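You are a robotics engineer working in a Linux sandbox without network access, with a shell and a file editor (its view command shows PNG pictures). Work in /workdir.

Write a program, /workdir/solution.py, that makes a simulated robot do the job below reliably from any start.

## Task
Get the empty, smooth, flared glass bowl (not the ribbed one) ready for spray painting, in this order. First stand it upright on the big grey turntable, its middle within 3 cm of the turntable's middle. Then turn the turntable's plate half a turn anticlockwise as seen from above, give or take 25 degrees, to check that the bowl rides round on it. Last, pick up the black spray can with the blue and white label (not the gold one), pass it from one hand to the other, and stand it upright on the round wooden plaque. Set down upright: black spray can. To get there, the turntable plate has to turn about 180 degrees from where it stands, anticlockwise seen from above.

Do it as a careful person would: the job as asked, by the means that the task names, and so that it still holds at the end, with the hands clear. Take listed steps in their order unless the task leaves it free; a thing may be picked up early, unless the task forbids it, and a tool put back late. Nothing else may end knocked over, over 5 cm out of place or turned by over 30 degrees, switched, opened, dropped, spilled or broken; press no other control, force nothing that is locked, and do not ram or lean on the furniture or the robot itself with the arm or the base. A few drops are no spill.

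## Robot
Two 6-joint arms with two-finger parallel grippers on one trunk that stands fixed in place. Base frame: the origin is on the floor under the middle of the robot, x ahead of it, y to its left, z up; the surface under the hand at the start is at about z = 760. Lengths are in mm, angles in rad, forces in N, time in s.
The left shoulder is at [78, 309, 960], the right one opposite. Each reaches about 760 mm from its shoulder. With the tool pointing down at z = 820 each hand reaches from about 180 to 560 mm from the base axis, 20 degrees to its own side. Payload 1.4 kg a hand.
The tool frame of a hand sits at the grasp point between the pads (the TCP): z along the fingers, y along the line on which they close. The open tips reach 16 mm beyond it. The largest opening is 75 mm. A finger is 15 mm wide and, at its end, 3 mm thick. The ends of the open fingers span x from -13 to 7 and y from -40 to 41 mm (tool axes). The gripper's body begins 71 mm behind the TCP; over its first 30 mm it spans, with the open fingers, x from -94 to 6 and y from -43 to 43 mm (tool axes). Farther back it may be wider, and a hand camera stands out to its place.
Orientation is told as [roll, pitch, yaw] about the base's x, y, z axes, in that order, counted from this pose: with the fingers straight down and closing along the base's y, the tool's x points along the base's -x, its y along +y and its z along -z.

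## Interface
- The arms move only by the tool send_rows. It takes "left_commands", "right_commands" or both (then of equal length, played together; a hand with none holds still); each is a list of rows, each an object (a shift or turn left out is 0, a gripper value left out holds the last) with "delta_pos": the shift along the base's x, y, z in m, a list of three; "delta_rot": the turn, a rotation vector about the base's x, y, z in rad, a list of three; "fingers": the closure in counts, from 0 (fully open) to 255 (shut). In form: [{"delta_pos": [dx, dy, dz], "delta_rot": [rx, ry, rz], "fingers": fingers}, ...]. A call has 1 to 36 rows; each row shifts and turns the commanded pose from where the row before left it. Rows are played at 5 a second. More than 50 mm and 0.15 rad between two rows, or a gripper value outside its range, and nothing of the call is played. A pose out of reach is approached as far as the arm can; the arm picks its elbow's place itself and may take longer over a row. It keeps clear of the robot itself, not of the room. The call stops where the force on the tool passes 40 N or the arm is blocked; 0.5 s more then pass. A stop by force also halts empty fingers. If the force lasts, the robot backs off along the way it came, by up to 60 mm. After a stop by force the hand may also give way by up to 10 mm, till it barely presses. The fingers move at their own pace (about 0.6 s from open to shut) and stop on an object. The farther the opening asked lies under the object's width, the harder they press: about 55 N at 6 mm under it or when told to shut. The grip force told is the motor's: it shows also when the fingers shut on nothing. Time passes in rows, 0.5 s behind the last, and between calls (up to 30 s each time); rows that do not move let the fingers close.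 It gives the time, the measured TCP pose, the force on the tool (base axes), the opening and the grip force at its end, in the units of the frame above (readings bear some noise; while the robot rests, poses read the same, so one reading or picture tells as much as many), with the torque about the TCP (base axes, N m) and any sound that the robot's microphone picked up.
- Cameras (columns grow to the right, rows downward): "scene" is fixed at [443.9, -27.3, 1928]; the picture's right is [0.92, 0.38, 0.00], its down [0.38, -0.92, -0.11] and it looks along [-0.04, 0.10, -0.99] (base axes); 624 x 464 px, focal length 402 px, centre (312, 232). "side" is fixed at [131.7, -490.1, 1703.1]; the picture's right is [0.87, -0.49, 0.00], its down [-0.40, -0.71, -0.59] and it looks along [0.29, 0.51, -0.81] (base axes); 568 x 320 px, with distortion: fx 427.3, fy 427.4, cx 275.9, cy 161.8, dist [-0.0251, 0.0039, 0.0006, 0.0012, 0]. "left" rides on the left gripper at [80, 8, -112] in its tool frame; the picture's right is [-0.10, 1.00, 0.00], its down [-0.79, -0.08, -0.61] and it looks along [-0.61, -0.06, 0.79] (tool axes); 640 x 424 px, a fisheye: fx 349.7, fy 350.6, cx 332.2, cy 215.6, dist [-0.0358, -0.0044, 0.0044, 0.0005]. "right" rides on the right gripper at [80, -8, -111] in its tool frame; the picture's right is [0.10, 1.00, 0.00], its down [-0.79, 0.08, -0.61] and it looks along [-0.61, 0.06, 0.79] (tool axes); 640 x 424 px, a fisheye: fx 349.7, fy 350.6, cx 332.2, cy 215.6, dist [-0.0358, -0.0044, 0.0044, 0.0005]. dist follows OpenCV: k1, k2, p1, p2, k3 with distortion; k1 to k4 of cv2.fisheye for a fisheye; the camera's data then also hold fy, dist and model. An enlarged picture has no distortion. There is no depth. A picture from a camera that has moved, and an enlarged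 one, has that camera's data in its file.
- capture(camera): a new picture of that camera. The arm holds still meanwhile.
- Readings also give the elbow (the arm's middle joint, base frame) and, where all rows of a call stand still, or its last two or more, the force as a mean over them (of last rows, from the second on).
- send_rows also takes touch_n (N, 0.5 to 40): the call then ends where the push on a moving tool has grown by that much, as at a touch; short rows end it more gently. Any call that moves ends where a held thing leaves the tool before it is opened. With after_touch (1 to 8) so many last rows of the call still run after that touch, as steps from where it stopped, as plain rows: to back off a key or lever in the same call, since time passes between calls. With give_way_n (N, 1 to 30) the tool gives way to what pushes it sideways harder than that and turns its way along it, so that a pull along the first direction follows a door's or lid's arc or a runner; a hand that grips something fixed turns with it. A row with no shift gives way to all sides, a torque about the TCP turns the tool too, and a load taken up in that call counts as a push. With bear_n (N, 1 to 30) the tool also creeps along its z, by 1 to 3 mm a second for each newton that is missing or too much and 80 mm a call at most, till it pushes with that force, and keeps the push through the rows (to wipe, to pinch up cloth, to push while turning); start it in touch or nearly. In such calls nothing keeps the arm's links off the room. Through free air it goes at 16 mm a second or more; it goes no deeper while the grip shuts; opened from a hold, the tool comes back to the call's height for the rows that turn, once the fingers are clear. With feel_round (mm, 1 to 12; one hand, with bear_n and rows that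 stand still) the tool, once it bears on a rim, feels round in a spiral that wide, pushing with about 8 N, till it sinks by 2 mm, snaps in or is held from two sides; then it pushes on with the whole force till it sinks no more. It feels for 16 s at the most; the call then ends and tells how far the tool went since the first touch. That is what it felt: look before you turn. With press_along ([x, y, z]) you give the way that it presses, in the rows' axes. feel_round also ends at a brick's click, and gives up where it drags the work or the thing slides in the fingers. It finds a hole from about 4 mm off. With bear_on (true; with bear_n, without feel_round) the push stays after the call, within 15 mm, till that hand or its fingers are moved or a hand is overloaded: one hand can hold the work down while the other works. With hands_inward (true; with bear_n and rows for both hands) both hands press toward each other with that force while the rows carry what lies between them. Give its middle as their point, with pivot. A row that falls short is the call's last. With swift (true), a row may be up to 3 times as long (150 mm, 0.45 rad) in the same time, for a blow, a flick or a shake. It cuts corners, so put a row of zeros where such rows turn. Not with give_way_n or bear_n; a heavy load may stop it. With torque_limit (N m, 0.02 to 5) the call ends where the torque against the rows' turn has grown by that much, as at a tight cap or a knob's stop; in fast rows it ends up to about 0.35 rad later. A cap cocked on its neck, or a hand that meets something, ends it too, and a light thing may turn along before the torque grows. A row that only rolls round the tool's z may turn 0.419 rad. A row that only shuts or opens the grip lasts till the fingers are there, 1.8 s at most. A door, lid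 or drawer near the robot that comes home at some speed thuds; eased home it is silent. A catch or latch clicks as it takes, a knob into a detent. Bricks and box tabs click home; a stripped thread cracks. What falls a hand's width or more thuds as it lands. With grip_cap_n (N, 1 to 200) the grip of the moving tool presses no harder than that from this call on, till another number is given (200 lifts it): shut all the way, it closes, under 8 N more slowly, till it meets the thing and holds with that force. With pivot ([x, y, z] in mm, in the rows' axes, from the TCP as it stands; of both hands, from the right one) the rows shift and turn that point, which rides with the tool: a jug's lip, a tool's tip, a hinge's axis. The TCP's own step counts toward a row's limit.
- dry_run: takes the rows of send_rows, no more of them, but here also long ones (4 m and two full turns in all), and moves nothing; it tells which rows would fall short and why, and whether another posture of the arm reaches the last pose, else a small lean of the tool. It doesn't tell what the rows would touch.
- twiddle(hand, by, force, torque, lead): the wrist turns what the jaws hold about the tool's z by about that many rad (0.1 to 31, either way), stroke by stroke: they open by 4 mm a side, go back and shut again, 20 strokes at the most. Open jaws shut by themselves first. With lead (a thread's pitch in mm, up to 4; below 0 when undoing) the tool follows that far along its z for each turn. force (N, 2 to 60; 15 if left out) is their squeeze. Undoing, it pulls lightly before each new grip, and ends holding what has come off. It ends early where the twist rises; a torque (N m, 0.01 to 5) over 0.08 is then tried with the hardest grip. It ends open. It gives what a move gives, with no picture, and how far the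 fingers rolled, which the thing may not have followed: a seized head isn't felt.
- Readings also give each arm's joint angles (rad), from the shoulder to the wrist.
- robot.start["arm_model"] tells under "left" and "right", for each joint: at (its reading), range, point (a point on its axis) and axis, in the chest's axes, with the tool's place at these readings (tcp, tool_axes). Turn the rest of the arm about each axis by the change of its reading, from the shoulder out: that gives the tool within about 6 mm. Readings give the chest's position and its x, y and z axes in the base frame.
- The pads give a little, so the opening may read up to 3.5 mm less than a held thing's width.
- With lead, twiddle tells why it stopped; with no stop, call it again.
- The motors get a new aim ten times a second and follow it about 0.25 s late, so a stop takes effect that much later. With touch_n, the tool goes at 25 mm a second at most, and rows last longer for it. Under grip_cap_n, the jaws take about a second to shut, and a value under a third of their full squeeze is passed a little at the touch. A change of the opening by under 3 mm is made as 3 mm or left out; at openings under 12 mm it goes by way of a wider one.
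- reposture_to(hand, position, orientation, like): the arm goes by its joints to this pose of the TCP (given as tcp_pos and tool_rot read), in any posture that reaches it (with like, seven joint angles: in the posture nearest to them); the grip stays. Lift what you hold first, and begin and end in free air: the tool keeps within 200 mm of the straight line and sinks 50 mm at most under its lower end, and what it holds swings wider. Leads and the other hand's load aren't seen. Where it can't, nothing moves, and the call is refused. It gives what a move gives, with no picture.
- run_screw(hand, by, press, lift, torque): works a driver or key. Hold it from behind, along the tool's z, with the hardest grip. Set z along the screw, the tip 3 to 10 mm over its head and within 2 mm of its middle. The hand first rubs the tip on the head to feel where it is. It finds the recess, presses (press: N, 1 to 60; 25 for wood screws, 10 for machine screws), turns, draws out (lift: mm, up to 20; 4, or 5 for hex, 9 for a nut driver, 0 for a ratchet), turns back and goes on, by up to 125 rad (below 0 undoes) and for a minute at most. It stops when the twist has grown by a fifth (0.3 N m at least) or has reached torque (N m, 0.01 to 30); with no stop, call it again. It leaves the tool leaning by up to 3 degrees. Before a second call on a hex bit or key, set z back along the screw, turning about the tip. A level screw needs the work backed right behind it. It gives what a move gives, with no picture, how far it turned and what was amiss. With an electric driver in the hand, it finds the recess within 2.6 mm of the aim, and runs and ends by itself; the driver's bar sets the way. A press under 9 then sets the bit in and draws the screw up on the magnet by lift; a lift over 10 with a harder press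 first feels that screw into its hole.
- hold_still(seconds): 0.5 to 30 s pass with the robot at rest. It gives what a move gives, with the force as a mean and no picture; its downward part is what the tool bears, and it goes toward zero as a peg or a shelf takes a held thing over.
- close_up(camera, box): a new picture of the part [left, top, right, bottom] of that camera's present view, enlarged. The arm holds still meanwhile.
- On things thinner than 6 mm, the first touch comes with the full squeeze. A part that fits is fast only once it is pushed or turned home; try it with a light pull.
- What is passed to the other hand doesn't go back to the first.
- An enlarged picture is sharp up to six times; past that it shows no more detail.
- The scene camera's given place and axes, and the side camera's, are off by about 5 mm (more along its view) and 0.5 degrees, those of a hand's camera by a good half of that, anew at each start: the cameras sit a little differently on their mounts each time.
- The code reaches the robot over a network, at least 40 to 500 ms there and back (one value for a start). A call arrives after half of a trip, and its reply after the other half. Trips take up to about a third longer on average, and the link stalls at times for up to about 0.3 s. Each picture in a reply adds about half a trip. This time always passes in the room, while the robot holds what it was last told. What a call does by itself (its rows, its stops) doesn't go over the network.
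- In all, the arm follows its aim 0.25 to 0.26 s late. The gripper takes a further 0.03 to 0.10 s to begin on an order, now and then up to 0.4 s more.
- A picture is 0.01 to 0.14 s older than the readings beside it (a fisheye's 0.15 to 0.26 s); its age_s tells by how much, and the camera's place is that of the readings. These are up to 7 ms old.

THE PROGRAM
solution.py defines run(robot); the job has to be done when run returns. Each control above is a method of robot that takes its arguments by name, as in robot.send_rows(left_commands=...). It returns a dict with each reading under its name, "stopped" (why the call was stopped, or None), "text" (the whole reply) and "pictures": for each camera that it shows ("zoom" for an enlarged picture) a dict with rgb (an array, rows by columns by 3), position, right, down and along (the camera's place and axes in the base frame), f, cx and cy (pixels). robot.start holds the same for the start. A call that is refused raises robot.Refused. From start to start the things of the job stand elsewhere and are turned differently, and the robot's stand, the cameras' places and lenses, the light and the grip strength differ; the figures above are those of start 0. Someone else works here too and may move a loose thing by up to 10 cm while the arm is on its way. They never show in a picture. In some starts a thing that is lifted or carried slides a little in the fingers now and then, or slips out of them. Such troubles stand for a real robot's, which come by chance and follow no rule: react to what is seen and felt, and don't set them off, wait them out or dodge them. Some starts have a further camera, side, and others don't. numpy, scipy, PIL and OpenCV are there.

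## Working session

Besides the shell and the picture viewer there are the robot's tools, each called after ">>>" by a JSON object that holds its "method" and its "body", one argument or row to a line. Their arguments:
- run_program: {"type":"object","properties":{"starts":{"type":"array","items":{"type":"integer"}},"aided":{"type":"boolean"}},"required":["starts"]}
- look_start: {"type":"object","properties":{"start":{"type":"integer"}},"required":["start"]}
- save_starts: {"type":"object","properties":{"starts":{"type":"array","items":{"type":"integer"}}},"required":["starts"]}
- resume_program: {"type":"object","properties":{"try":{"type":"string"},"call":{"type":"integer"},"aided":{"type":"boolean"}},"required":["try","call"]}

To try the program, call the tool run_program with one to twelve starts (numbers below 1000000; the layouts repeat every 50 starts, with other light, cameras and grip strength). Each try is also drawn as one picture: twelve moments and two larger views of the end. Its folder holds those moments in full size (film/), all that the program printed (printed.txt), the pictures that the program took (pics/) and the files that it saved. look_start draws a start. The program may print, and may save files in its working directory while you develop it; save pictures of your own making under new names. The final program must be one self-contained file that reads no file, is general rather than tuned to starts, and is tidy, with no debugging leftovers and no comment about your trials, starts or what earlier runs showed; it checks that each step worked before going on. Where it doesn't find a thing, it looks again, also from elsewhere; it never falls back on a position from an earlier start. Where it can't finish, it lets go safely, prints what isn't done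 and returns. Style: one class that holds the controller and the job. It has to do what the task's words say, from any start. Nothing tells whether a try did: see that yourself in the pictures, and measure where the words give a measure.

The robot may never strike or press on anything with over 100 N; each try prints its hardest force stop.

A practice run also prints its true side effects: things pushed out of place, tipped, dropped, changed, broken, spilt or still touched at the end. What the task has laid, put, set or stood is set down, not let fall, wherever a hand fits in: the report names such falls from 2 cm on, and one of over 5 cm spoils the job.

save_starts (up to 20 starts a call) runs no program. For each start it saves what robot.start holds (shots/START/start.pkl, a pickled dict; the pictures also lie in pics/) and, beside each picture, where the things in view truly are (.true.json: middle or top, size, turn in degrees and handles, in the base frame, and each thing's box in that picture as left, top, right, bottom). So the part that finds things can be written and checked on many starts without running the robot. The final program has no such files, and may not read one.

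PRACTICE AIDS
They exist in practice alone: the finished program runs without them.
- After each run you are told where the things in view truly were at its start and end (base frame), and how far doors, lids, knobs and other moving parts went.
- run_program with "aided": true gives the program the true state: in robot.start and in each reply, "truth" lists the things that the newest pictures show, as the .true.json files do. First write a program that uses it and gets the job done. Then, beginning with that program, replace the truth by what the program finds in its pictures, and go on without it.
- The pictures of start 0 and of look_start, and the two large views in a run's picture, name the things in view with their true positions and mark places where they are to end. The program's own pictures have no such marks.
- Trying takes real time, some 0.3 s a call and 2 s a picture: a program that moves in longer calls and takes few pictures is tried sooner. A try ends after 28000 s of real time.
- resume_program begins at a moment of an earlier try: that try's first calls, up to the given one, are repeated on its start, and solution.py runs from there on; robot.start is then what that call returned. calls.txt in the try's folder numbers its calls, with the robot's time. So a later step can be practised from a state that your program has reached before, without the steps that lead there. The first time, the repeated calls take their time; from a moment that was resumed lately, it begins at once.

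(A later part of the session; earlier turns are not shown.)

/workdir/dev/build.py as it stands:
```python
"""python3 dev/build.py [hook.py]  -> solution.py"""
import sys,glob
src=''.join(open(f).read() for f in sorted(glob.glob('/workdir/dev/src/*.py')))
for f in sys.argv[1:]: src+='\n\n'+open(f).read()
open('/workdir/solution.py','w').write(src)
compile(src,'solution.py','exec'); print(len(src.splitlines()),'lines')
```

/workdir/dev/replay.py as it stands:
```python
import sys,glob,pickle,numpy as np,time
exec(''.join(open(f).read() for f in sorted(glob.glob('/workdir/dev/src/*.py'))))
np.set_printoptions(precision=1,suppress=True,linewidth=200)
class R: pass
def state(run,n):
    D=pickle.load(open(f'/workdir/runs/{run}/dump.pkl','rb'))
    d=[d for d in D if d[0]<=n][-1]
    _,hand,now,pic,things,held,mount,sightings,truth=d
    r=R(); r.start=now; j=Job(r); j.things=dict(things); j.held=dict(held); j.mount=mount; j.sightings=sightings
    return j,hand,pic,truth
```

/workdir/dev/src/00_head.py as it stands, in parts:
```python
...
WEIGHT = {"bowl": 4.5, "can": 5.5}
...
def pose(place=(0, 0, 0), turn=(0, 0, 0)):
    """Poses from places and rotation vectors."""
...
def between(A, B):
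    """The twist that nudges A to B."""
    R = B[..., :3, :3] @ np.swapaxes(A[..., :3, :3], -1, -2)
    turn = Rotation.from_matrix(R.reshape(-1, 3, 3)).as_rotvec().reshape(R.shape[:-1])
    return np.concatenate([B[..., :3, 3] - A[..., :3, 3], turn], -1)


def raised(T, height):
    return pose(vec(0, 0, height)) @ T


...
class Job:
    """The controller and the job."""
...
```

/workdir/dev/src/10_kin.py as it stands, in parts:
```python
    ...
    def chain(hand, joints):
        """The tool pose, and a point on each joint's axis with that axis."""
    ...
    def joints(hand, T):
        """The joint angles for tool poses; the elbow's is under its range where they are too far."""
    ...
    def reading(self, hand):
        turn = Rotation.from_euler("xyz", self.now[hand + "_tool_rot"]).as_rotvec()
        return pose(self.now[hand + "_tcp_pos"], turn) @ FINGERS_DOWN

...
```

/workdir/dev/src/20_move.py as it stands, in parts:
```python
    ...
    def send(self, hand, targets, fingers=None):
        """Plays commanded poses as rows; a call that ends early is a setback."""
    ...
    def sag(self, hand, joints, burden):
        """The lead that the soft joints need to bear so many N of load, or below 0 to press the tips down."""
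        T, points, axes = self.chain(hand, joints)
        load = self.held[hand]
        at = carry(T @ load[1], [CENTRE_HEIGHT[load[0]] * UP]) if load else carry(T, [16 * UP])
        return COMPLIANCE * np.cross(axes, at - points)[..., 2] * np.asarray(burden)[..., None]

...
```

>>> {"method": "run_program", "body": {
  "starts": [0,1,3,4,5,6,7,8],
  "aided": true
}}

```text
start 0: the program ran to its end; ended at 367 s after 185 calls; force stops 0; side effects: none; picture: runs/011_start0/film.png
truly, at the start (base frame, mm): flared bowl middle [665.0, 94.0, 807.0], turned 68.0 degrees; turntable top [678.0, -192.0, 786.0], turned -90.0 degrees; turntable plate middle [678.0, -192.0, 782.0], turned to 0.0 degrees (shut 0.0, open 360.0); black spray paint can middle [328.0, 215.0, 873.0], turned -43.0 degrees; round wooden plaque middle [455.0, -229.0, 766.0], turned 119.0 degrees; black can trigger middle [306.0, 236.0, 960.0], turned to -0.0 degrees (shut 0.0, open 17.0)
truly, at the end (base frame, mm): flared bowl middle [675.0, -188.0, 833.0], turned -114.0 degrees; turntable top [678.0, -192.0, 786.0], turned 92.0 degrees; turntable plate middle [678.0, -192.0, 782.0], turned to 181.7 degrees (shut 0.0, open 360.0); black spray paint can middle [452.0, -217.0, 885.0], turned -100.0 degrees; round wooden plaque middle [455.0, -229.0, 766.0], turned 119.0 degrees
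truly, parts that move: turntable plate turns from 0 (shut) to 360 (open) degrees: 0 at the start, 0 to 181.7 on the way, 181.7 at the end; black can trigger turns from 0 (shut) to 17 (open) degrees: -0 at the start, -0 to -0 on the way, -0 at the end; outlet switch turns from -14 (shut) to 14 (open) degrees: 14 at the start, 14 to 14 on the way, 14 at the end; wire stand turns from 0 (shut) to 60 (open) degrees: -0 at the start, -0 to -0 on the way, -0 at the end; glue gun trigger turns from 0 (shut) to 18 (open) degrees: -0 at the start, -0 to -0 on the way, -0 at the end; loaded glue stick slides from 0 (shut) to 100 (open) mm: 30 at the start, 30 to 30 on the way, 30 at the end
Done.

start 1: the program ran to its end; ended at 362 s after 186 calls; force stops 0; side effects: none; picture: runs/011_start1/film.png
truly, at the start (base frame, mm): flared bowl middle [670.0, 80.0, 807.0], turned -98.0 degrees; turntable top [678.0, -192.0, 786.0], turned -90.0 degrees; turntable plate middle [678.0, -192.0, 782.0], turned to 0.0 degrees (shut 0.0, open 360.0); black spray paint can middle [367.0, 219.0, 873.0], turned 98.0 degrees; round wooden plaque middle [482.0, -140.0, 766.0], turned -123.0 degrees; black can trigger middle [371.0, 189.0, 960.0], turned to -0.0 degrees (shut 0.0, open 17.0)
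truly, at the end (base frame, mm): flared bowl middle [673.0, -189.0, 833.0], turned 87.0 degrees; turntable top [678.0, -192.0, 786.0], turned 95.0 degrees; turntable plate middle [678.0, -192.0, 782.0], turned to 184.8 degrees (shut 0.0, open 360.0); black spray paint can middle [479.0, -140.0, 885.0], turned 55.0 degrees; round wooden plaque middle [482.0, -140.0, 766.0], turned -123.0 degrees
truly, parts that move: turntable plate turns from 0 (shut) to 360 (open) degrees: 0 at the start, 0 to 185 on the way, 184.8 at the end; black can trigger turns from 0 (shut) to 17 (open) degrees: -0 at the start, -0 to -0 on the way, -0 at the end; wire stand turns from 0 (shut) to 60 (open) degrees: -0 at the start, -0 to -0 on the way, -0 at the end; outlet switch turns from -14 (shut) to 14 (open) degrees: 14 at the start, 14 to 14 on the way, 14 at the end; glue gun trigger turns from 0 (shut) to 18 (open) degrees: -0 at the start, -0 to -0 on the way, -0 at the end; loaded glue stick slides from 0 (shut) to 100 (open) mm: 30 at the start, 30 to 30 on the way, 30 at the end
Done.

start 3: the program ran to its end; ended at 420 s after 223 calls; force stops 0; side effects: none; picture: runs/011_start3/film.png
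truly, at the start (base frame, mm): flared bowl middle [577.0, 38.0, 807.0], turned -113.0 degrees; turntable top [578.0, -242.0, 786.0], turned -90.0 degrees; turntable plate middle [578.0, -242.0, 782.0], turned to 0.0 degrees (shut 0.0, open 360.0); black spray paint can middle [367.0, 41.0, 873.0], turned -95.0 degrees; round wooden plaque middle [295.0, -181.0, 766.0], turned -33.0 degrees; black can trigger middle [370.0, 72.0, 960.0], turned to -0.0 degrees (shut 0.0, open 17.0); ribbed bowl middle [588.0, 302.0, 804.0], turned -90.0 degrees; bag of wooden balls middle [596.0, 322.0, 776.0], its own corners [[530.0, 280.0, 774.0], [593.0, 245.0, 770.0], [657.0, 353.0, 802.0], [593.0, 389.0, 805.0]], 86% lying open; sanding block middle [495.0, -585.0, 775.0], turned -15.0 degrees
truly, at the end (base frame, mm): flared bowl middle [576.0, -242.0, 833.0], turned 52.0 degrees; turntable top [578.0, -242.0, 786.0], turned 92.0 degrees; turntable plate middle [578.0, -242.0, 782.0], turned to 182.1 degrees (shut 0.0, open 360.0); black spray paint can middle [295.0, -180.0, 885.0], turned -118.0 degrees; round wooden plaque middle [295.0, -181.0, 766.0], turned -33.0 degrees; black can trigger middle [309.0, -153.0, 972.0], turned to -0.0 degrees (shut 0.0, open 17.0)
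truly, parts that move: turntable plate turns from 0 (shut) to 360 (open) degrees: 0 at the start, 0 to 182.3 on the way, 182.1 at the end; black can trigger turns from 0 (shut) to 17 (open) degrees: -0 at the start, -0 to -0 on the way, -0 at the end; wire stand turns from 0 (shut) to 60 (open) degrees: -0 at the start, -0 to -0 on the way, -0 at the end; glue gun trigger turns from 0 (shut) to 18 (open) degrees: -0 at the start, -0 to -0 on the way, -0 at the end; loaded glue stick slides from 0 (shut) to 100 (open) mm: 30 at the start, 30 to 30 on the way, 30 at the end; outlet switch turns from -14 (shut) to 14 (open) degrees: 14 at the start, 14 to 14 on the way, 14 at the end
Setback: there is no clear way for the right arm.
Setback: the plaque is nowhere to be seen.
Done.

start 4: the program ran to its end; ended at 1014 s after 551 calls; force stops 0; side effects: black paint is still touched; black paint trigger is still touched; picture: runs/011_start4/film.png
truly, at the start (base frame, mm): flared bowl middle [544.0, -306.0, 807.0], turned -145.0 degrees; turntable top [344.0, -544.0, 786.0], turned -135.0 degrees; turntable plate middle [344.0, -544.0, 782.0], turned to 0.0 degrees (shut 0.0, open 360.0); black spray paint can middle [313.0, -96.0, 873.0], turned 40.0 degrees; round wooden plaque middle [173.0, -243.0, 766.0], turned 158.0 degrees; black can trigger middle [289.0, -116.0, 960.0], turned to -0.0 degrees (shut 0.0, open 17.0); painting turntable middle [344.0, -544.0, 768.0], turned -135.0 degrees
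truly, at the end (base frame, mm): flared bowl middle [342.0, -545.0, 833.0], turned 17.0 degrees; turntable top [344.0, -545.0, 786.0], turned 43.0 degrees; turntable plate middle [344.0, -545.0, 782.0], turned to 177.6 degrees (shut 0.0, open 360.0); black spray paint can middle [198.0, -242.0, 926.0], turned -46.0 degrees; round wooden plaque middle [173.0, -243.0, 766.0], turned 158.0 degrees; black can trigger middle [178.0, -218.0, 1012.0], turned to 3.2 degrees (shut 0.0, open 17.0); painting turntable middle [344.0, -545.0, 768.0], turned -135.0 degrees; outlet switch middle [185.0, -765.0, 798.0], turned to 14.0 degrees (shut -14.0, open 14.0); sanding block middle [42.0, -728.0, 775.0], turned -60.0 degrees; glue gun plug middle [240.0, -820.0, 801.0], turned -135.0 degrees
truly, parts that move: turntable plate turns from 0 (shut) to 360 (open) degrees: 0 at the start, 0 to 177.6 on the way, 177.6 at the end; black can trigger turns from 0 (shut) to 17 (open) degrees: -0 at the start, -0 to 7.6 on the way, 3.2 at the end; outlet switch turns from -14 (shut) to 14 (open) degrees: 14 at the start, 14 to 14 on the way, 14 at the end; wire stand turns from 0 (shut) to 60 (open) degrees: -0 at the start, -0 to -0 on the way, -0 at the end; glue gun trigger turns from 0 (shut) to 18 (open) degrees: -0 at the start, -0 to -0 on the way, -0 at the end; loaded glue stick slides from 0 (shut) to 100 (open) mm: 30 at the start, 30 to 30 on the way, 30 at the end
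Setback: the plaque is nowhere to be seen.
Setback: there is no clear way for the left arm.
Setback: the plaque is nowhere to be seen.
Setback: the plaque is nowhere to be seen.
Setback: the plaque is nowhere to be seen.
Setback: the plaque is nowhere to be seen.
Setback: the plaque is nowhere to be seen.
Setback: the plaque is nowhere to be seen.
Not done: the can is not passed over and stood on the plaque

start 5: the program ran to its end; ended at 458 s after 269 calls; force stops 0; side effects: flared bowl is still touched; picture: runs/011_start5/film.png
truly, at the start (base frame, mm): flared bowl middle [726.0, -56.0, 807.0], turned 149.0 degrees; turntable top [556.0, -191.0, 786.0], turned -135.0 degrees; turntable plate middle [556.0, -191.0, 782.0], turned to 0.0 degrees (shut 0.0, open 360.0); black spray paint can middle [551.0, 271.0, 873.0], turned 36.0 degrees; round wooden plaque middle [343.0, -47.0, 766.0], turned 117.0 degrees; black can trigger middle [526.0, 253.0, 960.0], turned to -0.0 degrees (shut 0.0, open 17.0); sanding block middle [255.0, -375.0, 775.0], turned -60.0 degrees; outlet switch middle [397.0, -412.0, 798.0], turned to 14.0 degrees (shut -14.0, open 14.0); art brush middle [233.0, -445.0, 764.0], turned -47.0 degrees; glue gun plug middle [453.0, -467.0, 801.0], turned -135.0 degrees; art brush middle [209.0, -470.0, 764.0], turned -43.0 degrees
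truly, at the end (base frame, mm): flared bowl middle [675.0, -9.0, 807.0], turned 136.0 degrees; turntable top [556.0, -191.0, 786.0], turned -135.0 degrees; turntable plate middle [556.0, -191.0, 782.0], turned to 0.0 degrees (shut 0.0, open 360.0); black spray paint can middle [551.0, 271.0, 873.0], turned 36.0 degrees; round wooden plaque middle [343.0, -47.0, 766.0], turned 117.0 degrees; black can trigger middle [526.0, 253.0, 960.0], turned to -0.0 degrees (shut 0.0, open 17.0); wire stand middle [824.0, -228.0, 775.0], turned to -0.0 degrees (shut 0.0, open 60.0); sheet of paper middle [847.0, -197.0, 762.0], its own corners [[908.0, -85.0, 775.0], [770.0, -94.0, 760.0], [784.0, -309.0, 760.0], [920.0, -301.0, 777.0]], 100% lying open; glue gun middle [824.0, -255.0, 790.0], turned -90.0 degrees; ribbed bowl middle [948.0, 187.0, 804.0], turned -135.0 degrees; bag of wooden balls middle [968.0, 196.0, 776.0], its own corners [[891.0, 213.0, 774.0], [911.0, 143.0, 770.0], [1032.0, 174.0, 802.0], [1012.0, 245.0, 805.0]], 86% lying open; glue gun cord middle [690.0, -445.0, 771.0]; outlet switch middle [397.0, -412.0, 798.0], turned to 14.0 degrees (shut -14.0, open 14.0)
truly, parts that move: turntable plate turns from 0 (shut) to 360 (open) degrees: 0 at the start, 0 to 0 on the way, 0 at the end; black can trigger turns from 0 (shut) to 17 (open) degrees: -0 at the start, -0 to -0 on the way, -0 at the end; outlet switch turns from -14 (shut) to 14 (open) degrees: 14 at the start, 14 to 14 on the way, 14 at the end; desk fan vanes turns from 0 (shut) to 180 (open) degrees: 0 at the start, 0 to 0 on the way, 0 at the end; loaded glue stick slides from 0 (shut) to 100 (open) mm: 30 at the start, 30 to 30 on the way, 30 at the end; glue gun trigger turns from 0 (shut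) to 18 (open) degrees: -0 at the start, -0 to -0 on the way, -0 at the end; wire stand turns from 0 (shut) to 60 (open) degrees: -0 at the start, -0 to -0 on the way, -0 at the end; desk fan speed dial turns from 0 (shut) to 120 (open) degrees: 0 at the start, 0 to 0 on the way, 0 at the end
Setback: the right arm did not get there: stopped in row 1 (right hand): the arm was blocked; the commanded pose is now the measured one.
Setback: the right arm did not get there: stopped in row 5 (right hand): the arm was blocked; the commanded pose is now the measured one.
Setback: the right arm did not get there: stopped in row 9 (right hand): the arm was blocked; the commanded pose is now the measured one.
Setback: the right arm did not get there: stopped in row 9 (right hand): the arm was blocked; the commanded pose is now the measured one.
Setback: the right arm did not get there: stopped in row 1 (right hand): the arm was blocked; the commanded pose is now the measured one.
Setback: the right arm did not get there: stopped in row 9 (right hand): the arm was blocked; the commanded pose is now the measured one.
Setback: the right arm did not get there: stopped in row 9 (right hand): the arm was blocked; the commanded pose is now the measured one.
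Setback: the right arm did not get there: stopped in row 5 (right hand): the arm was blocked; the commanded pose is now the measured one.
Setback: the right arm did not get there: stopped in row 1 (right hand): the arm was blocked; the commanded pose is now the measured one.
Setback: the right arm did not get there: right hand out of reach, approached as far as the arm can.
Setback: the right arm did not get there: stopped in row 9 (right hand): the arm was blocked; the commanded pose is now the measured one.
Setback: the right arm did not get there: stopped in row 5 (right hand): the arm was blocked; the commanded pose is now the measured one.
Not done: the bowl is not on the turntable's middle; the plate has not made its half turn; the can is not passed over and stood on the plaque

start 6: the program ran to its end; ended at 470 s after 245 calls; force stops 0; side effects: none; picture: runs/011_start6/film.png
truly, at the start (base frame, mm): flared bowl middle [724.0, 125.0, 807.0], turned 177.0 degrees; turntable top [678.0, -192.0, 786.0], turned -90.0 degrees; turntable plate middle [678.0, -192.0, 782.0], turned to 0.0 degrees (shut 0.0, open 360.0); black spray paint can middle [356.0, 223.0, 873.0], turned 86.0 degrees; round wooden plaque middle [399.0, -9.0, 766.0], turned -14.0 degrees; black can trigger middle [354.0, 192.0, 960.0], turned to -0.0 degrees (shut 0.0, open 17.0)
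truly, at the end (base frame, mm): flared bowl middle [676.0, -190.0, 833.0], turned -7.0 degrees; turntable top [678.0, -192.0, 786.0], turned 87.0 degrees; turntable plate middle [678.0, -192.0, 782.0], turned to 177.4 degrees (shut 0.0, open 360.0); black spray paint can middle [397.0, -21.0, 885.0], turned 47.0 degrees; round wooden plaque middle [399.0, -9.0, 766.0], turned -14.0 degrees
truly, parts that move: turntable plate turns from 0 (shut) to 360 (open) degrees: 0 at the start, 0 to 177.4 on the way, 177.4 at the end; black can trigger turns from 0 (shut) to 17 (open) degrees: -0 at the start, -0 to -0 on the way, -0 at the end; outlet switch turns from -14 (shut) to 14 (open) degrees: 14 at the start, 14 to 14 on the way, 14 at the end; wire stand turns from 0 (shut) to 60 (open) degrees: -0 at the start, -0 to -0 on the way, -0 at the end; glue gun trigger turns from 0 (shut) to 18 (open) degrees: -0 at the start, -0 to -0 on the way, -0 at the end; loaded glue stick slides from 0 (shut) to 100 (open) mm: 30 at the start, 30 to 30 on the way, 30 at the end
Done.

start 7: the program ran to its end; ended at 328 s after 167 calls; force stops 0; side effects: none; picture: runs/011_start7/film.png
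truly, at the start (base frame, mm): flared bowl middle [526.0, 142.0, 807.0], turned 172.0 degrees; turntable top [528.0, -142.0, 786.0], turned -90.0 degrees; turntable plate middle [528.0, -142.0, 782.0], turned to 0.0 degrees (shut 0.0, open 360.0); black spray paint can middle [212.0, 146.0, 873.0], turned -15.0 degrees; round wooden plaque middle [298.0, -115.0, 766.0], turned -36.0 degrees; black can trigger middle [182.0, 154.0, 960.0], turned to -0.0 degrees (shut 0.0, open 17.0); ribbed bowl middle [538.0, 402.0, 804.0], turned -90.0 degrees; bag of wooden balls middle [546.0, 422.0, 776.0], its own corners [[480.0, 380.0, 774.0], [543.0, 345.0, 770.0], [607.0, 453.0, 802.0], [543.0, 489.0, 805.0]], 86% lying open; outlet switch middle [572.0, -410.0, 798.0], turned to 14.0 degrees (shut -14.0, open 14.0); sanding block middle [445.0, -485.0, 775.0], turned -15.0 degrees
truly, at the end (base frame, mm): flared bowl middle [530.0, -138.0, 833.0], turned -17.0 degrees; turntable top [528.0, -142.0, 786.0], turned 82.0 degrees; turntable plate middle [528.0, -142.0, 782.0], turned to 172.2 degrees (shut 0.0, open 360.0); black spray paint can middle [298.0, -108.0, 885.0], turned -73.0 degrees; round wooden plaque middle [298.0, -115.0, 766.0], turned -36.0 degrees
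truly, parts that move: turntable plate turns from 0 (shut) to 360 (open) degrees: 0 at the start, -0.3 to 172.2 on the way, 172.2 at the end; black can trigger turns from 0 (shut) to 17 (open) degrees: -0 at the start, -0 to -0 on the way, -0 at the end; outlet switch turns from -14 (shut) to 14 (open) degrees: 14 at the start, 14 to 14 on the way, 14 at the end; loaded glue stick slides from 0 (shut) to 100 (open) mm: 30 at the start, 30 to 30 on the way, 30 at the end; glue gun trigger turns from 0 (shut) to 18 (open) degrees: -0 at the start, -0 to -0 on the way, -0 at the end; wire stand turns from 0 (shut) to 60 (open) degrees: -0 at the start, -0 to -0 on the way, -0 at the end
Done.

start 8: the program ran to its end; ended at 488 s after 236 calls; force stops 0; side effects: none; picture: runs/011_start8/film.png
truly, at the start (base frame, mm): flared bowl middle [629.0, 114.0, 807.0], turned -8.0 degrees; turntable top [628.0, -192.0, 786.0], turned -90.0 degrees; turntable plate middle [628.0, -192.0, 782.0], turned to 0.0 degrees (shut 0.0, open 360.0); black spray paint can middle [429.0, 242.0, 873.0], turned -120.0 degrees; round wooden plaque middle [392.0, -236.0, 766.0], turned 180.0 degrees; black can trigger middle [445.0, 268.0, 960.0], turned to -0.0 degrees (shut 0.0, open 17.0); ribbed bowl middle [638.0, 352.0, 804.0], turned -90.0 degrees; bag of wooden balls middle [646.0, 372.0, 776.0], its own corners [[580.0, 330.0, 774.0], [643.0, 295.0, 770.0], [707.0, 403.0, 802.0], [643.0, 439.0, 805.0]], 86% lying open
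truly, at the end (base frame, mm): flared bowl middle [621.0, -191.0, 833.0], turned 175.0 degrees; turntable top [628.0, -192.0, 786.0], turned 92.0 degrees; turntable plate middle [628.0, -192.0, 782.0], turned to 182.1 degrees (shut 0.0, open 360.0); black spray paint can middle [400.0, -225.0, 885.0], turned -78.0 degrees; round wooden plaque middle [392.0, -236.0, 766.0], turned 180.0 degrees
truly, parts that move: turntable plate turns from 0 (shut) to 360 (open) degrees: 0 at the start, -2.6 to 182.1 on the way, 182.1 at the end; black can trigger turns from 0 (shut) to 17 (open) degrees: -0 at the start, -0 to -0 on the way, -0 at the end; outlet switch turns from -14 (shut) to 14 (open) degrees: 14 at the start, 14 to 14 on the way, 14 at the end; wire stand turns from 0 (shut) to 60 (open) degrees: -0 at the start, -0 to -0 on the way, -0 at the end; glue gun trigger turns from 0 (shut) to 18 (open) degrees: -0 at the start, -0 to -0 on the way, -0 at the end; loaded glue stick slides from 0 (shut) to 100 (open) mm: 30 at the start, 30 to 30 on the way, 30 at the end
Setback: the can is not where it was seen.
Done.
```

```bash
cd /workdir; sed -n '/PLACE_BOWL/,$p' runs/011_start5/log.txt | head -48 | cut -c1-230
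```

```text
#26 t64 PLACE_BOWL
#26 t64 TAKE right bowl [-78.4 -12.7  81. ]z[ 5.9  1.6 -7.9]
#27 t66   r 5r f65 at [ 123. -548. 1115.] moved [-0.3  1.4  0. ] [0. 0. 0.] B0.0/-0.1 F [ 2. -1.  2.] w 56.1  
#28 t74   r 31r  at [601. -84. 915.] miss [-1.6 -0.3  0.4] [-0.4  0.1 -0.3] B0.0/0.8 F [-9. -3.  0.] w 56.1  
#30 t74 SIGHT right bowl sup 0.65 change [  3.3 -10.4  -5.4] [-1.8  1.3 -0.2] err [ 10.9  -4.1 -20.8] [-2.8  4.7 -0.4] | vs true [8.3 3.1 0. ] tilt 0.0/0 z760.0
#31 t76   r 2r  at [600. -74. 913.] miss [ 0.1 -0.6 -8.8] [-0.3  0.8 -0.2] B0.0/0.9 F [ 6.  2. -2.] w 56.1  
#32 t77   r 2r  at [601. -74. 924.] miss [1. 0. 3.] [ 0.1 -0.4 -0.1] B0.0/0.7 F [ 6.  3. -2.] w 56.1  
#33 t80   r 9r  at [618. -70. 903.] miss [-0.5 -1.5  5. ] [ 0.2 -0.6  0. ] B0.0/0.1 F [-6. -0.  0.] w 56.1  
#35 t81 SIGHT right bowl sup 0.75 change [-0.5  2.1  0.7] [-0.1  0.1  0.1] err [ 10.9  -2.2 -21.3] [-3.   4.8 -0.4] | vs true [8.3 3.1 0. ] tilt 0.0/0 z760.0
#36 t82   r 1r  at [619. -70. 898.] miss [ 0.4  0.4 -0.1] [-0.1 -0.1 -0. ] B0.0/-0.2 F [-6. -2.  0.] w 56.1  
#37 t85   r 11r  at [645. -62. 864.] miss [-0.9  0.9  1.4] [-0.   0.1  0.1] B0.0/0.1 F [-7. -1.  1.] w 56.1  
#39 t86 SIGHT right bowl sup 0.77 change [ 0.1 -1.   1.2] [0.  0.4 0.3] err [  9.9  -3.3 -20.6] [-3.   5.2  0. ] | vs true [8.3 3.1 0. ] tilt 0.0/0 z760.0
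#40 t88   r 1r  at [648. -62. 864.] miss [1.5 0.6 2.1] [ 0.1 -0.2  0. ] B0.0/0.3 F [4. 1. 1.] w 56.1  
#41 t89   r 1r  at [646. -61. 862.] miss [0.2 1.3 0. ] [ 0.  -0.1  0. ] B0.0/0.2 F [-2. -0.  0.] w 56.1  
#42 t91   r 5r f255 at [645. -62. 860.] moved [-0.8 -0.8 -1.9] [-0.2 -0.   0.1] B0.0/-0.2 F [ 0. -0.  0.] w 4.0  
#42 t91 LIFT right
#43 t93   r 5r  at [646. -62. 862.] miss [0.7 0.  2.6] [ 0.2 -0.2 -0.1] B4.5/4.2 F [-1. -0. -4.] w 4.0  
#44 t95   r 9r  at [643. -63. 875.] miss [-2.  -0.9 -8.7] [-0.5  0.5 -0.1] B4.5/4.0 F [-4. -2. -6.] w 4.0  
#45 t96   r 2r  at [646. -63. 885.] miss [ 0.7 -0.9  0.8] [-0.   0.  -0.3] B4.5/4.2 F [ 4.  2. -5.] w 4.0  
#46 t98   r 1r  at [633. -68. 864.] moved [-12.6  -5.5 -20.6] [-1.9  4.2 -0. ] B0.0/7.7 F [-0.  0. -2.] w 4.0 the right arm did not get there: stopped in row 1 (right hand): the arm was blocked; the commanded pose is now the measu
#46 t98 SAY Setback: the right arm did not get there: stopped in row 1 (right hand): the arm was blocked; the commanded pose is now the measured one.
#47 t100   r 5r  at [634. -68. 862.] miss [ 0.4 -0.3 -1.6] [-0.1  0.1 -0.1] B0.0/4.6 F [0. 0. 1.] w 4.0 the right arm did not get there: stopped in row 5 (right hand): the arm was blocked; the commanded pose is now the measured on
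#47 t100 SAY Setback: the right arm did not get there: stopped in row 5 (right hand): the arm was blocked; the commanded pose is now the measured one.
#48 t102   r 5r  at [643. -65. 874.] miss [ 9.4  3.4 11.4] [ 0.9 -3.  -0. ] B4.5/2.1 F [-4. -1. -5.] w 4.0  {'stops so far': 2}
#50 t103 LOAD right bowl sup 0.75 change [0.9 1.9 3.8] [ 1.1 -2.7  0. ] | vs true [8.7 4.5 4.3] tilt 1.4/1 z770.0
#51 t106   r 8r  at [638. -68. 863.] miss [7.6 3.8 6.1] [ 0.6 -1.9 -0. ] B4.5/1.4 F [ 8.  3. -4.] w 4.0  {'stops so far': 2}
#52 t107   r 2r  at [633. -70. 863.] miss [3.  1.6 6. ] [ 0.6 -1.2 -0. ] B4.5/0.4 F [ 3.  2. -3.] w 4.0  {'stops so far': 2}
#53 t108   r 1r  at [632. -71. 862.] miss [2.4 0.8 4.6] [ 0.4 -1.1  0.2] B4.5/-0.5 F [-8. -1. -3.] w 4.0  {'stops so far': 2}
#53 t108 BRING right [710.   0. 760.]z[ 0.  0. 10.]
#54 t111   r 10r  at [624. -11. 887.] miss [ 2.5 -3.2  4.6] [-0.5  0.  -0. ] B4.5/2.0 F [-6. -4. -4.] w 4.0  {'stops so far': 2}
#54 t111 SET_DOWN right 
#56 t112 LOAD right bowl sup 0.77 change [ 1.1 -0.2 -1.3] [0.  0.2 0. ] | vs true [9.6 6.4 4.4] tilt 1.0/0 z783.0
#57 t113   r 2r  at [624.  -6. 879.] miss [2.6 1.3 6.7] [ 0.5 -1.  -0.1] B4.5/1.7 F [-6. -3. -2.] w 4.0  {'stops so far': 2}
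#58 t114   r 1r  at [623.  -6. 874.] miss [1.5 0.9 1.2] [ 0.2 -0.5  0. ] B4.5/1.2 F [ 0. -1. -3.] w 4.0  {'stops so far': 2}
#59 t117   r 10r  at [624.  -6. 864.] miss [ 0.6 -0.   3.8] [0. 0. 0.] B4.5/2.4 F [ 0. -0. -2.] w 4.0  {'stops so far': 2}
#59 t117 LET_GO right
#60 t119   r 5r  at [623.  -5. 861.] miss [-0.7  1.3 -2.7] [-0.  -0.4  0.2] B-0.5/-3.6 F [6. 4. 2.] w 4.0  {'stops so far': 2}
#61 t121   r 5r f65 at [618.  -8. 853.] moved [-5.2 -3.1 -8.1] [-0.7  1.4 -0. ] B-0.5/-3.0 F [-4. -3.  0.] w 56.1  {'stops so far': 2}
#62 t123   r 5r  at [620.  -7. 856.] miss [1.9 1.1 2.8] [ 0.2 -0.3 -0. ] B0.0/-3.4 F [-6. -3.  1.] w 56.1  {'stops so far': 2}
#63 t126   r 14r  at [583. -16. 920.] miss [6.7 1.7 3.5] [ 0.2 -1.3  0.2] B0.0/-3.3 F [ 6.  2. -2.] w 56.1  {'stops so far': 2}
#63 t126 SURVEY
#64 t134   r 33r  at [ 125. -556. 1124.] miss [-0.8 -0.2  6.7] [-0.4 -0.7  0.1] B0.0/0.4 F [ 2. -2.  2.] w 56.1  {'stops so far': 2}
#66 t134 INSPECT plate sup 0.83 at [ 564.7 -185.6  786. ] | vs true [ 8.7  5.4 -0. ] tilt 0.0/None z0
#67 t134 INSPECT plaque sup 0.74 at [353.6 -42.9 760. ] | vs true [10.6  4.1 -0. ] tilt 0.0/0 z760.0
#68 t134 INSPECT bowl sup 0.78 at [712.9  -1.5 760. ] | vs true [7.9 2.5 0. ] tilt 0.0/0 z760.0
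#69 t134 INSPECT can sup 0.65 at [560.4 272.3 760. ] | vs true [9.4 1.3 0.5] tilt 0.0/0 z760.0 dyaw 0
#70 t134 TURN 0.0 true 0.0 left 3
#70 t134 PLACE_BOWL
```

View /workdir/runs/011_start5/film.png

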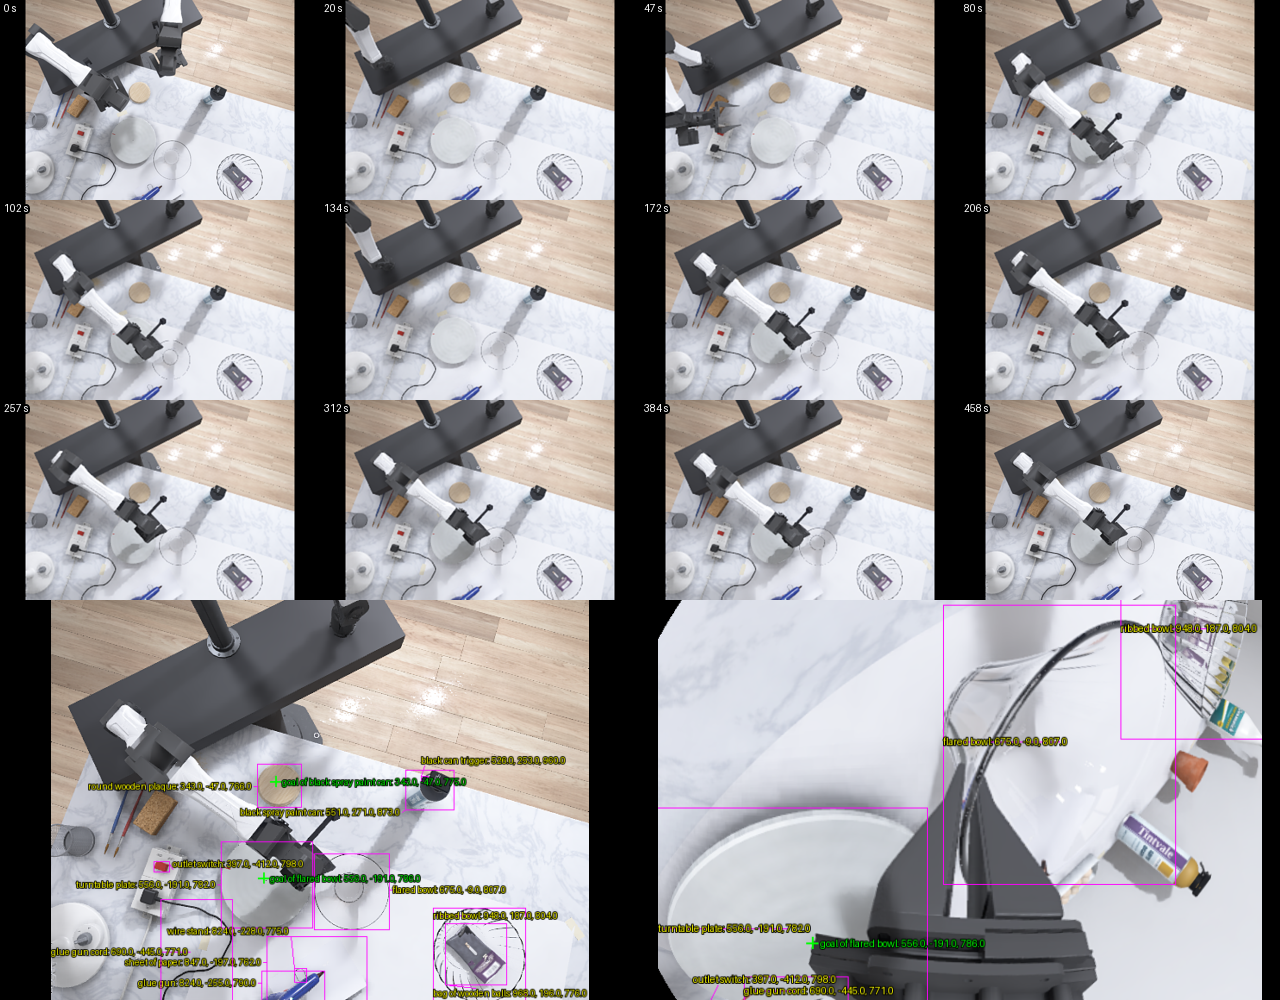

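```bash
cd /workdir; sed -n 44,48p runs/011_start5/calls.txt | cut -c1-300; grep -B2 "blocked" runs/011_start5/log.txt | grep -v SAY | cut -c1-150 | head -60
```

```text
44 95.2 s send_rows
45 96.3 s send_rows
46 97.8 s send_rows
47 100.0 s send_rows
48 101.9 s send_rows
#44 t95   r 9r  at [643. -63. 875.] miss [-2.  -0.9 -8.7] [-0.5  0.5 -0.1] B4.5/4.0 F [-4. -2. -6.] w 4.0  
#45 t96   r 2r  at [646. -63. 885.] miss [ 0.7 -0.9  0.8] [-0.   0.  -0.3] B4.5/4.2 F [ 4.  2. -5.] w 4.0  
#46 t98   r 1r  at [633. -68. 864.] moved [-12.6  -5.5 -20.6] [-1.9  4.2 -0. ] B0.0/7.7 F [-0.  0. -2.] w 4.0 the right arm did not get there: stopped
#47 t100   r 5r  at [634. -68. 862.] miss [ 0.4 -0.3 -1.6] [-0.1  0.1 -0.1] B0.0/4.6 F [0. 0. 1.] w 4.0 the right arm did not get there: stopped in ro
--
#82 t159 LIFT right
#83 t160   r 5r  at [624. -10. 867.] miss [ 1.9 -0.4  2.3] [ 0.1 -0.3 -0. ] B4.5/4.5 F [-10.  -4.  -3.] w 3.7  {'stops so far': 2}
#84 t163   r 9r  at [615. -12. 866.] miss [ -7.   -1.8 -22.5] [-1.2  2.6  0.2] B0.0/5.5 F [-1. -2. -1.] w 3.7 the right arm did not get there: stopped
--
#120 t221 LIFT right
#121 t223   r 5r  at [625.  -5. 864.] miss [1.6 0.4 2.4] [ 0.1 -0.5 -0. ] B4.5/2.8 F [-8. -4.  6.] w 4.0  {'stops so far': 3}
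#122 t226   r 9r  at [619.  -8. 863.] miss [ -4.1  -2.4 -22.7] [-1.3  2.2 -0.1] B0.0/3.8 F [-0. -0.  0.] w 4.0 the right arm did not get there: stoppe
--
#129 t233   r 2r  at [614. -10. 870.] miss [ -5.7  -2.9 -14.4] [-0.9  2.  -0.3] B4.5/3.2 F [-8. -4. -5.] w 4.0  {'stops so far': 4}
#129 t233 SET_DOWN right 
#130 t235   r 1r  at [611. -12. 865.] moved [-3.1 -2.  -5.7] [-0.6  1.  -0.1] B0.0/3.9 F [ 0.  1. -0.] w 4.0 the right arm did not get there: stopped 
--
#165 t290 LIFT right
#166 t292   r 5r  at [600.  -4. 864.] miss [1.5 0.  2.4] [ 0.  -0.5 -0.1] B4.5/3.7 F [-2. -1. -1.] w 4.0  {'stops so far': 5}
#167 t295   r 9r  at [592.  -7. 864.] miss [ -6.7  -2.9 -22.7] [-1.3  2.7  0.2] B0.0/5.0 F [-0. -0. -1.] w 4.0 the right arm did not get there: stoppe
--
#205 t355 LIFT right
#206 t357   r 5r  at [602.  -6. 864.] miss [ 0.9 -0.3  2.2] [ 0.1 -0.3 -0.1] B4.5/2.8 F [-5. -2. -1.] w 4.0  {'stops so far': 6}
#207 t360   r 9r  at [595.  -7. 864.] miss [ -5.4  -1.3 -22.6] [-1.   2.3  0.2] B0.0/3.6 F [-1.  0.  0.] w 4.0 the right arm did not get there: stoppe
#208 t362   r 5r  at [595.  -7. 863.] miss [ 0.   0.2 -0.3] [0.1 0.1 0.1] B0.0/4.6 F [-0.  0.  0.] w 4.0 the right arm did not get there: stopped in r
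--
#214 t369   r 2r  at [590. -10. 882.] miss [-4.3 -2.2 -8.4] [-0.9  1.  -0. ] B4.5/3.1 F [-1.  1. -7.] w 4.0  {'stops so far': 8}
#214 t369 SET_DOWN right 
#215 t370   r 1r  at [582. -14. 869.] moved [ -8.7  -3.2 -12.8] [-1.2  2.5  0.1] B0.0/5.0 F [ 0.  0. -2.] w 4.0 the right arm did not get there: stopp
--
#266 t451 LIFT right
#267 t452   r 5r  at [601. -11. 865.] miss [ 1.1 -0.1  2.8] [ 0.  -0.5 -0. ] B4.5/4.4 F [-0. -1. -1.] w 4.0  {'stops so far': 9}
#268 t455   r 9r  at [594. -14. 865.] miss [ -5.5  -2.7 -21. ] [-1.   2.1  0.1] B0.0/4.7 F [-0.  0. -0.] w 4.0 the right arm did not get there: stoppe
#269 t458   r 5r  at [595. -14. 865.] miss [ 0.4 -0.4 -0.4] [-0.  -0.3  0.1] B0.0/4.1 F [-1.  0. -0.] w 4.0 the right arm did not get there: stopped i
```

```bash
cd /workdir/dev; cat > t21.py <<'EOF'
from replay import *
import re
# lead from the sag model at each picture with a load
for run in sorted(glob.glob('/workdir/runs/01[01]_*')):
    D=pickle.load(open(run+'/dump.pkl','rb')); out=[]
    for n,hand,now,pic,things,held,mount,sightings,truth in D:
        if held[hand]:
            r=R(); r.start=now; j=Job(r); j.held=held; q=j.joints(hand,j.reading(hand))
            t=between(j.reading(hand),j.chain(hand,q+j.sag(hand,q,WEIGHT[held[hand][0]]))[0])
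            out.append(f'{n}{held[hand][0][0]}:{norm(t[:3]):.0f}/{np.degrees(norm(t[3:])):.1f}')
    print(run[-11:],' '.join(out[:14]))
EOF
python3 t21.py
```

```text
/010_start2 43b:44/7.4 47b:28/5.7 49b:28/5.7 116c:18/3.9 119c:23/4.7 143c:18/4.7 147c:18/4.7 150c:17/4.6 181c:20/4.6 184c:29/5.6 188c:29/5.6
/011_start0 45b:49/7.9 48b:36/6.5 50b:36/6.5 138c:20/4.6 141c:26/5.3 163c:20/4.7 166c:21/4.6 170c:21/4.6
/011_start1 46b:49/7.8 49b:37/6.7 51b:37/6.7 136c:17/3.8 139c:21/4.5 165c:24/4.8 169c:24/4.9 173c:24/4.9
/011_start3 45b:33/6.1 48b:24/5.1 50b:24/5.1 122c:17/3.5 125c:21/4.4 147c:19/4.6 151c:16/4.4 171c:16/4.4 174c:15/3.2 202c:11/2.7 206c:14/3.4 210c:14/3.4
/011_start4 41b:22/4.7 45b:23/5.4 47b:23/5.4 131c:19/4.4 136c:19/4.4 159c:19/4.7 165c:37/6.7 185c:37/6.7 190c:38/7.0 194c:36/6.4 228c:39/6.9 232c:38/6.8 252c:38/6.8 256c:34/6.1
/011_start5 50b:49/8.0 56b:49/8.0 87b:49/8.0 93b:50/8.2 125b:50/8.0 133b:48/7.9 138b:48/7.9 170b:48/8.0 176b:48/7.9 211b:48/8.0 218b:47/7.9 224b:46/7.8 233b:51/8.4 239b:51/8.4
/011_start6 48b:45/7.4 51b:39/6.9 53b:39/6.9 84b:36/6.6 87b:42/7.3 89b:42/7.3 178c:43/7.2 184c:38/6.6 206c:16/4.6 210c:25/4.5 221c:25/4.5
/011_start7 44b:41/7.1 47b:25/5.2 49b:25/5.2 119c:18/4.3 123c:23/5.3 146c:26/5.0 150c:16/3.7 154c:16/3.7
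/011_start8 42b:47/7.7 45b:33/6.3 47b:33/6.3 134c:50/8.0 138c:22/4.9 154c:22/4.9 158c:22/4.9 187c:20/4.0 192c:25/4.9 213c:20/4.9 219c:17/3.8 223c:17/3.8
```

```bash
cd /workdir/dev; cat > h_lead.py <<'EOF'
np.set_printoptions(precision=1,suppress=True,linewidth=220)
def run(robot):
    j=Job(robot); h='right'
    T=j.reading(h); j.held[h]=('bowl',inv(T)@pose(T[:3,3]+[78,13,-81]))
    q=j.joints(h,T)
    def go(Bs,lifts):
        tg=[]
        for B,l in zip(Bs,lifts):
            ql=j.joints(h,raised(T,l)); tg.append(j.chain(h,ql+j.sag(h,ql,B))[0])
        r=''
        try: j.send(h,np.array(tg))
        except Setback as e: r=str(e)[35:90]
        t=between(j.reading(h),tg[-1])
        print(f'B{Bs[-1]} l{lifts[-1]} z{j.reading(h)[2,3]:.0f} lead {norm(t[:3]):.1f} {np.degrees(norm(t[3:])):.2f}',r); return r
    for B in (3,3.5,4,4.2,4.4,4.6,4.8,5,5.2,5.4,5.7,6):
        if go([B]*3,[0]*3): break
    go(list(np.linspace(0,5.5,6))+[5.5]*20+[4,3,2,1,0],[0]*6+list(np.linspace(0,25,5))+[25]*10+list(np.linspace(25,0,5))+[0]*5)
    go(list(np.linspace(0,5.5,6))+[5.5]*20+[4,3,2,1,0],[0]*6+list(np.linspace(0,40,10))+list(np.linspace(40,0,10))+[0]*5)
    print(j.now['text'][:300])
EOF
cd ..; python3 dev/build.py dev/h_lead.py
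```

```text
1352 lines
```

>>> {"method": "resume_program", "body": {
  "try": "011_start5",
  "call": 47
}}

```text
start 5: the program ran to its end; ended at 130 s after 14 calls; force stops 0; side effects: flared bowl is still touched; picture: runs/012_start5/film.png
truly, at the start (base frame, mm): flared bowl middle [726.0, -56.0, 807.0], turned 149.0 degrees; turntable top [556.0, -191.0, 786.0], turned -135.0 degrees; turntable plate middle [556.0, -191.0, 782.0], turned to 0.0 degrees (shut 0.0, open 360.0); black spray paint can middle [551.0, 271.0, 873.0], turned 36.0 degrees; round wooden plaque middle [343.0, -47.0, 766.0], turned 117.0 degrees; black can trigger middle [526.0, 253.0, 960.0], turned to -0.0 degrees (shut 0.0, open 17.0); sanding block middle [255.0, -375.0, 775.0], turned -60.0 degrees; outlet switch middle [397.0, -412.0, 798.0], turned to 14.0 degrees (shut -14.0, open 14.0); art brush middle [233.0, -445.0, 764.0], turned -47.0 degrees; glue gun plug middle [453.0, -467.0, 801.0], turned -135.0 degrees; art brush middle [209.0, -470.0, 764.0], turned -43.0 degrees
truly, at the end (base frame, mm): flared bowl middle [713.0, -64.0, 808.0], turned 148.0 degrees; turntable top [556.0, -191.0, 786.0], turned -135.0 degrees; turntable plate middle [556.0, -191.0, 782.0], turned to 0.0 degrees (shut 0.0, open 360.0); black spray paint can middle [551.0, 271.0, 873.0], turned 36.0 degrees; round wooden plaque middle [343.0, -47.0, 766.0], turned 117.0 degrees; wire stand middle [824.0, -228.0, 775.0], turned to -0.0 degrees (shut 0.0, open 60.0); sheet of paper middle [847.0, -197.0, 762.0], its own corners [[908.0, -85.0, 775.0], [770.0, -94.0, 760.0], [784.0, -309.0, 760.0], [920.0, -301.0, 777.0]], 100% lying open; glue gun middle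 [824.0, -255.0, 790.0], turned -90.0 degrees; black can trigger middle [526.0, 253.0, 960.0], turned to -0.0 degrees (shut 0.0, open 17.0); glue gun cord middle [690.0, -445.0, 771.0]; ribbed bowl middle [948.0, 187.0, 804.0], turned -135.0 degrees; outlet switch middle [397.0, -412.0, 798.0], turned to 14.0 degrees (shut -14.0, open 14.0); bag of wooden balls middle [968.0, 196.0, 776.0], its own corners [[891.0, 213.0, 774.0], [911.0, 143.0, 770.0], [1032.0, 174.0, 802.0], [1012.0, 245.0, 805.0]], 86% lying open; glue gun plug middle [453.0, -467.0, 801.0], turned -135.0 degrees; large wooden ball middle [1018.0, -301.0, 776.0], turned -43.0 degrees
truly, parts that move: turntable plate turns from 0 (shut) to 360 (open) degrees: 0 at the start, 0 to 0 on the way, 0 at the end; black can trigger turns from 0 (shut) to 17 (open) degrees: -0 at the start, -0 to -0 on the way, -0 at the end; outlet switch turns from -14 (shut) to 14 (open) degrees: 14 at the start, 14 to 14 on the way, 14 at the end; desk fan vanes turns from 0 (shut) to 180 (open) degrees: 0 at the start, 0 to 0 on the way, 0 at the end; wire stand turns from 0 (shut) to 60 (open) degrees: -0 at the start, -0 to -0 on the way, -0 at the end; desk fan speed dial turns from 0 (shut) to 120 (open) degrees: 0 at the start, 0 to 0 on the way, 0 at the end
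B3 l0 z868 lead 24.5 3.72 
B3.5 l0 z871 lead 25.8 3.95 
B4 l0 z873 lead 28.2 4.10 
B4.2 l0 z874 lead 29.8 4.34 
B4.4 l0 z876 lead 28.3 4.19 
B4.6 l0 z877 lead 30.2 4.43 
B4.8 l0 z879 lead 29.4 4.02 
B5 l0 z879 lead 31.6 4.36 
B5.2 l0 z882 lead 30.4 4.42 
B5.4 l0 z883 lead 30.4 4.08 
B5.7 l0 z884 lead 33.3 4.70 
B6 l0 z885 lead 34.8 4.82 
B0 l0 z864 lead 2.5 0.54 
B0 l0 z864 lead 3.0 0.40 
time_s: 130.2
left_tcp_pos: [141.3, 524.6, 1104.4]
left_tool_rot: [-0.037, -0.536, 1.283]
left_force: [0.2, 0.3, -0.1]
left_moment: [0.0, 0.01, -0.01]
left_grip_width: 75.0
left_gripper_force: 0.0
left_joint angles: [-1.241, -0.332, 0.0, 1.63, 1.306, 1.555, 0.037]
left_elbow: [39.1, 237.1, 1209.9]
r
```

>>> {"method": "resume_program", "body": {
  "try": "011_start5",
  "call": 42
}}

```text
start 5: the program ran to its end; ended at 120 s after 13 calls; force stops 0; side effects: flared bowl is still touched; picture: runs/013_start5/film.png
truly, at the start (base frame, mm): flared bowl middle [726.0, -56.0, 807.0], turned 149.0 degrees; turntable top [556.0, -191.0, 786.0], turned -135.0 degrees; turntable plate middle [556.0, -191.0, 782.0], turned to 0.0 degrees (shut 0.0, open 360.0); black spray paint can middle [551.0, 271.0, 873.0], turned 36.0 degrees; round wooden plaque middle [343.0, -47.0, 766.0], turned 117.0 degrees; black can trigger middle [526.0, 253.0, 960.0], turned to -0.0 degrees (shut 0.0, open 17.0); sanding block middle [255.0, -375.0, 775.0], turned -60.0 degrees; outlet switch middle [397.0, -412.0, 798.0], turned to 14.0 degrees (shut -14.0, open 14.0); art brush middle [233.0, -445.0, 764.0], turned -47.0 degrees; glue gun plug middle [453.0, -467.0, 801.0], turned -135.0 degrees; art brush middle [209.0, -470.0, 764.0], turned -43.0 degrees
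truly, at the end (base frame, mm): flared bowl middle [723.0, -57.0, 808.0], turned 148.0 degrees; turntable top [556.0, -191.0, 786.0], turned -135.0 degrees; turntable plate middle [556.0, -191.0, 782.0], turned to 0.0 degrees (shut 0.0, open 360.0); black spray paint can middle [551.0, 271.0, 873.0], turned 36.0 degrees; round wooden plaque middle [343.0, -47.0, 766.0], turned 117.0 degrees; wire stand middle [824.0, -228.0, 775.0], turned to -0.0 degrees (shut 0.0, open 60.0); sheet of paper middle [847.0, -197.0, 762.0], its own corners [[908.0, -85.0, 775.0], [770.0, -94.0, 760.0], [784.0, -309.0, 760.0], [920.0, -301.0, 777.0]], 100% lying open; glue gun middle [824.0, -255.0, 790.0], turned -90.0 degrees; black can trigger middle [526.0, 253.0, 960.0], turned to -0.0 degrees (shut 0.0, open 17.0); glue gun cord middle [690.0, -445.0, 771.0]; ribbed bowl middle [948.0, 187.0, 804.0], turned -135.0 degrees; bag of wooden balls middle [968.0, 196.0, 776.0], its own corners [[891.0, 213.0, 774.0], [911.0, 143.0, 770.0], [1032.0, 174.0, 802.0], [1012.0, 245.0, 805.0]], 86% lying open; outlet switch middle [397.0, -412.0, 798.0], turned to 14.0 degrees (shut -14.0, open 14.0); large wooden ball middle [1018.0, -301.0, 776.0], turned -43.0 degrees; glue gun plug middle [453.0, -467.0, 801.0], turned -135.0 degrees
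truly, parts that move: turntable plate turns from 0 (shut) to 360 (open) degrees: 0 at the start, 0 to 0 on the way, 0 at the end; black can trigger turns from 0 (shut) to 17 (open) degrees: -0 at the start, -0 to -0 on the way, -0 at the end; outlet switch turns from -14 (shut) to 14 (open) degrees: 14 at the start, 14 to 14 on the way, 14 at the end; desk fan vanes turns from 0 (shut) to 180 (open) degrees: 0 at the start, 0 to 0 on the way, 0 at the end; wire stand turns from 0 (shut) to 60 (open) degrees: -0 at the start, -0 to -0 on the way, -0 at the end; desk fan speed dial turns from 0 (shut) to 120 (open) degrees: 0 at the start, 0 to 0 on the way, 0 at the end
B3 l0 z862 lead 30.7 5.14 
B3.5 l0 z862 lead 35.9 5.69 
B4 l0 z862 lead 41.1 6.57 
B4.2 l0 z862 lead 43.5 7.04 
B4.4 l0 z862 lead 45.3 7.28 
B4.6 l0 z862 lead 47.4 7.64 
B4.8 l0 z863 lead 49.3 8.06 
B5 l0 z863 lead 51.2 8.25 
B5.2 l0 z863 lead 53.3 8.60 
B5.4 l0 z865 lead 53.3 8.39 
B5.7 l0 z860 lead 62.7 9.98 opped in row 3 (right hand): the arm was blocked; the c
B0 l0 z860 lead 2.3 0.41 
B0 l0 z860 lead 1.7 0.63 
time_s: 120.0
left_tcp_pos: [141.1, 524.6, 1104.6]
left_tool_rot: [-0.037, -0.536, 1.283]
left_force: [-0.6, -0.2, 0.3]
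left_moment: [-0.01, 0.0, -0.03]
left_grip_width: 75.0
left_gripper_force: 0.1
left_joint angles: [-1.243, -0.333, 0.0, 1.63, 1.307, 1.555, 0.037]
left_elbow: [39.0, 237.0, 1210.0]
```

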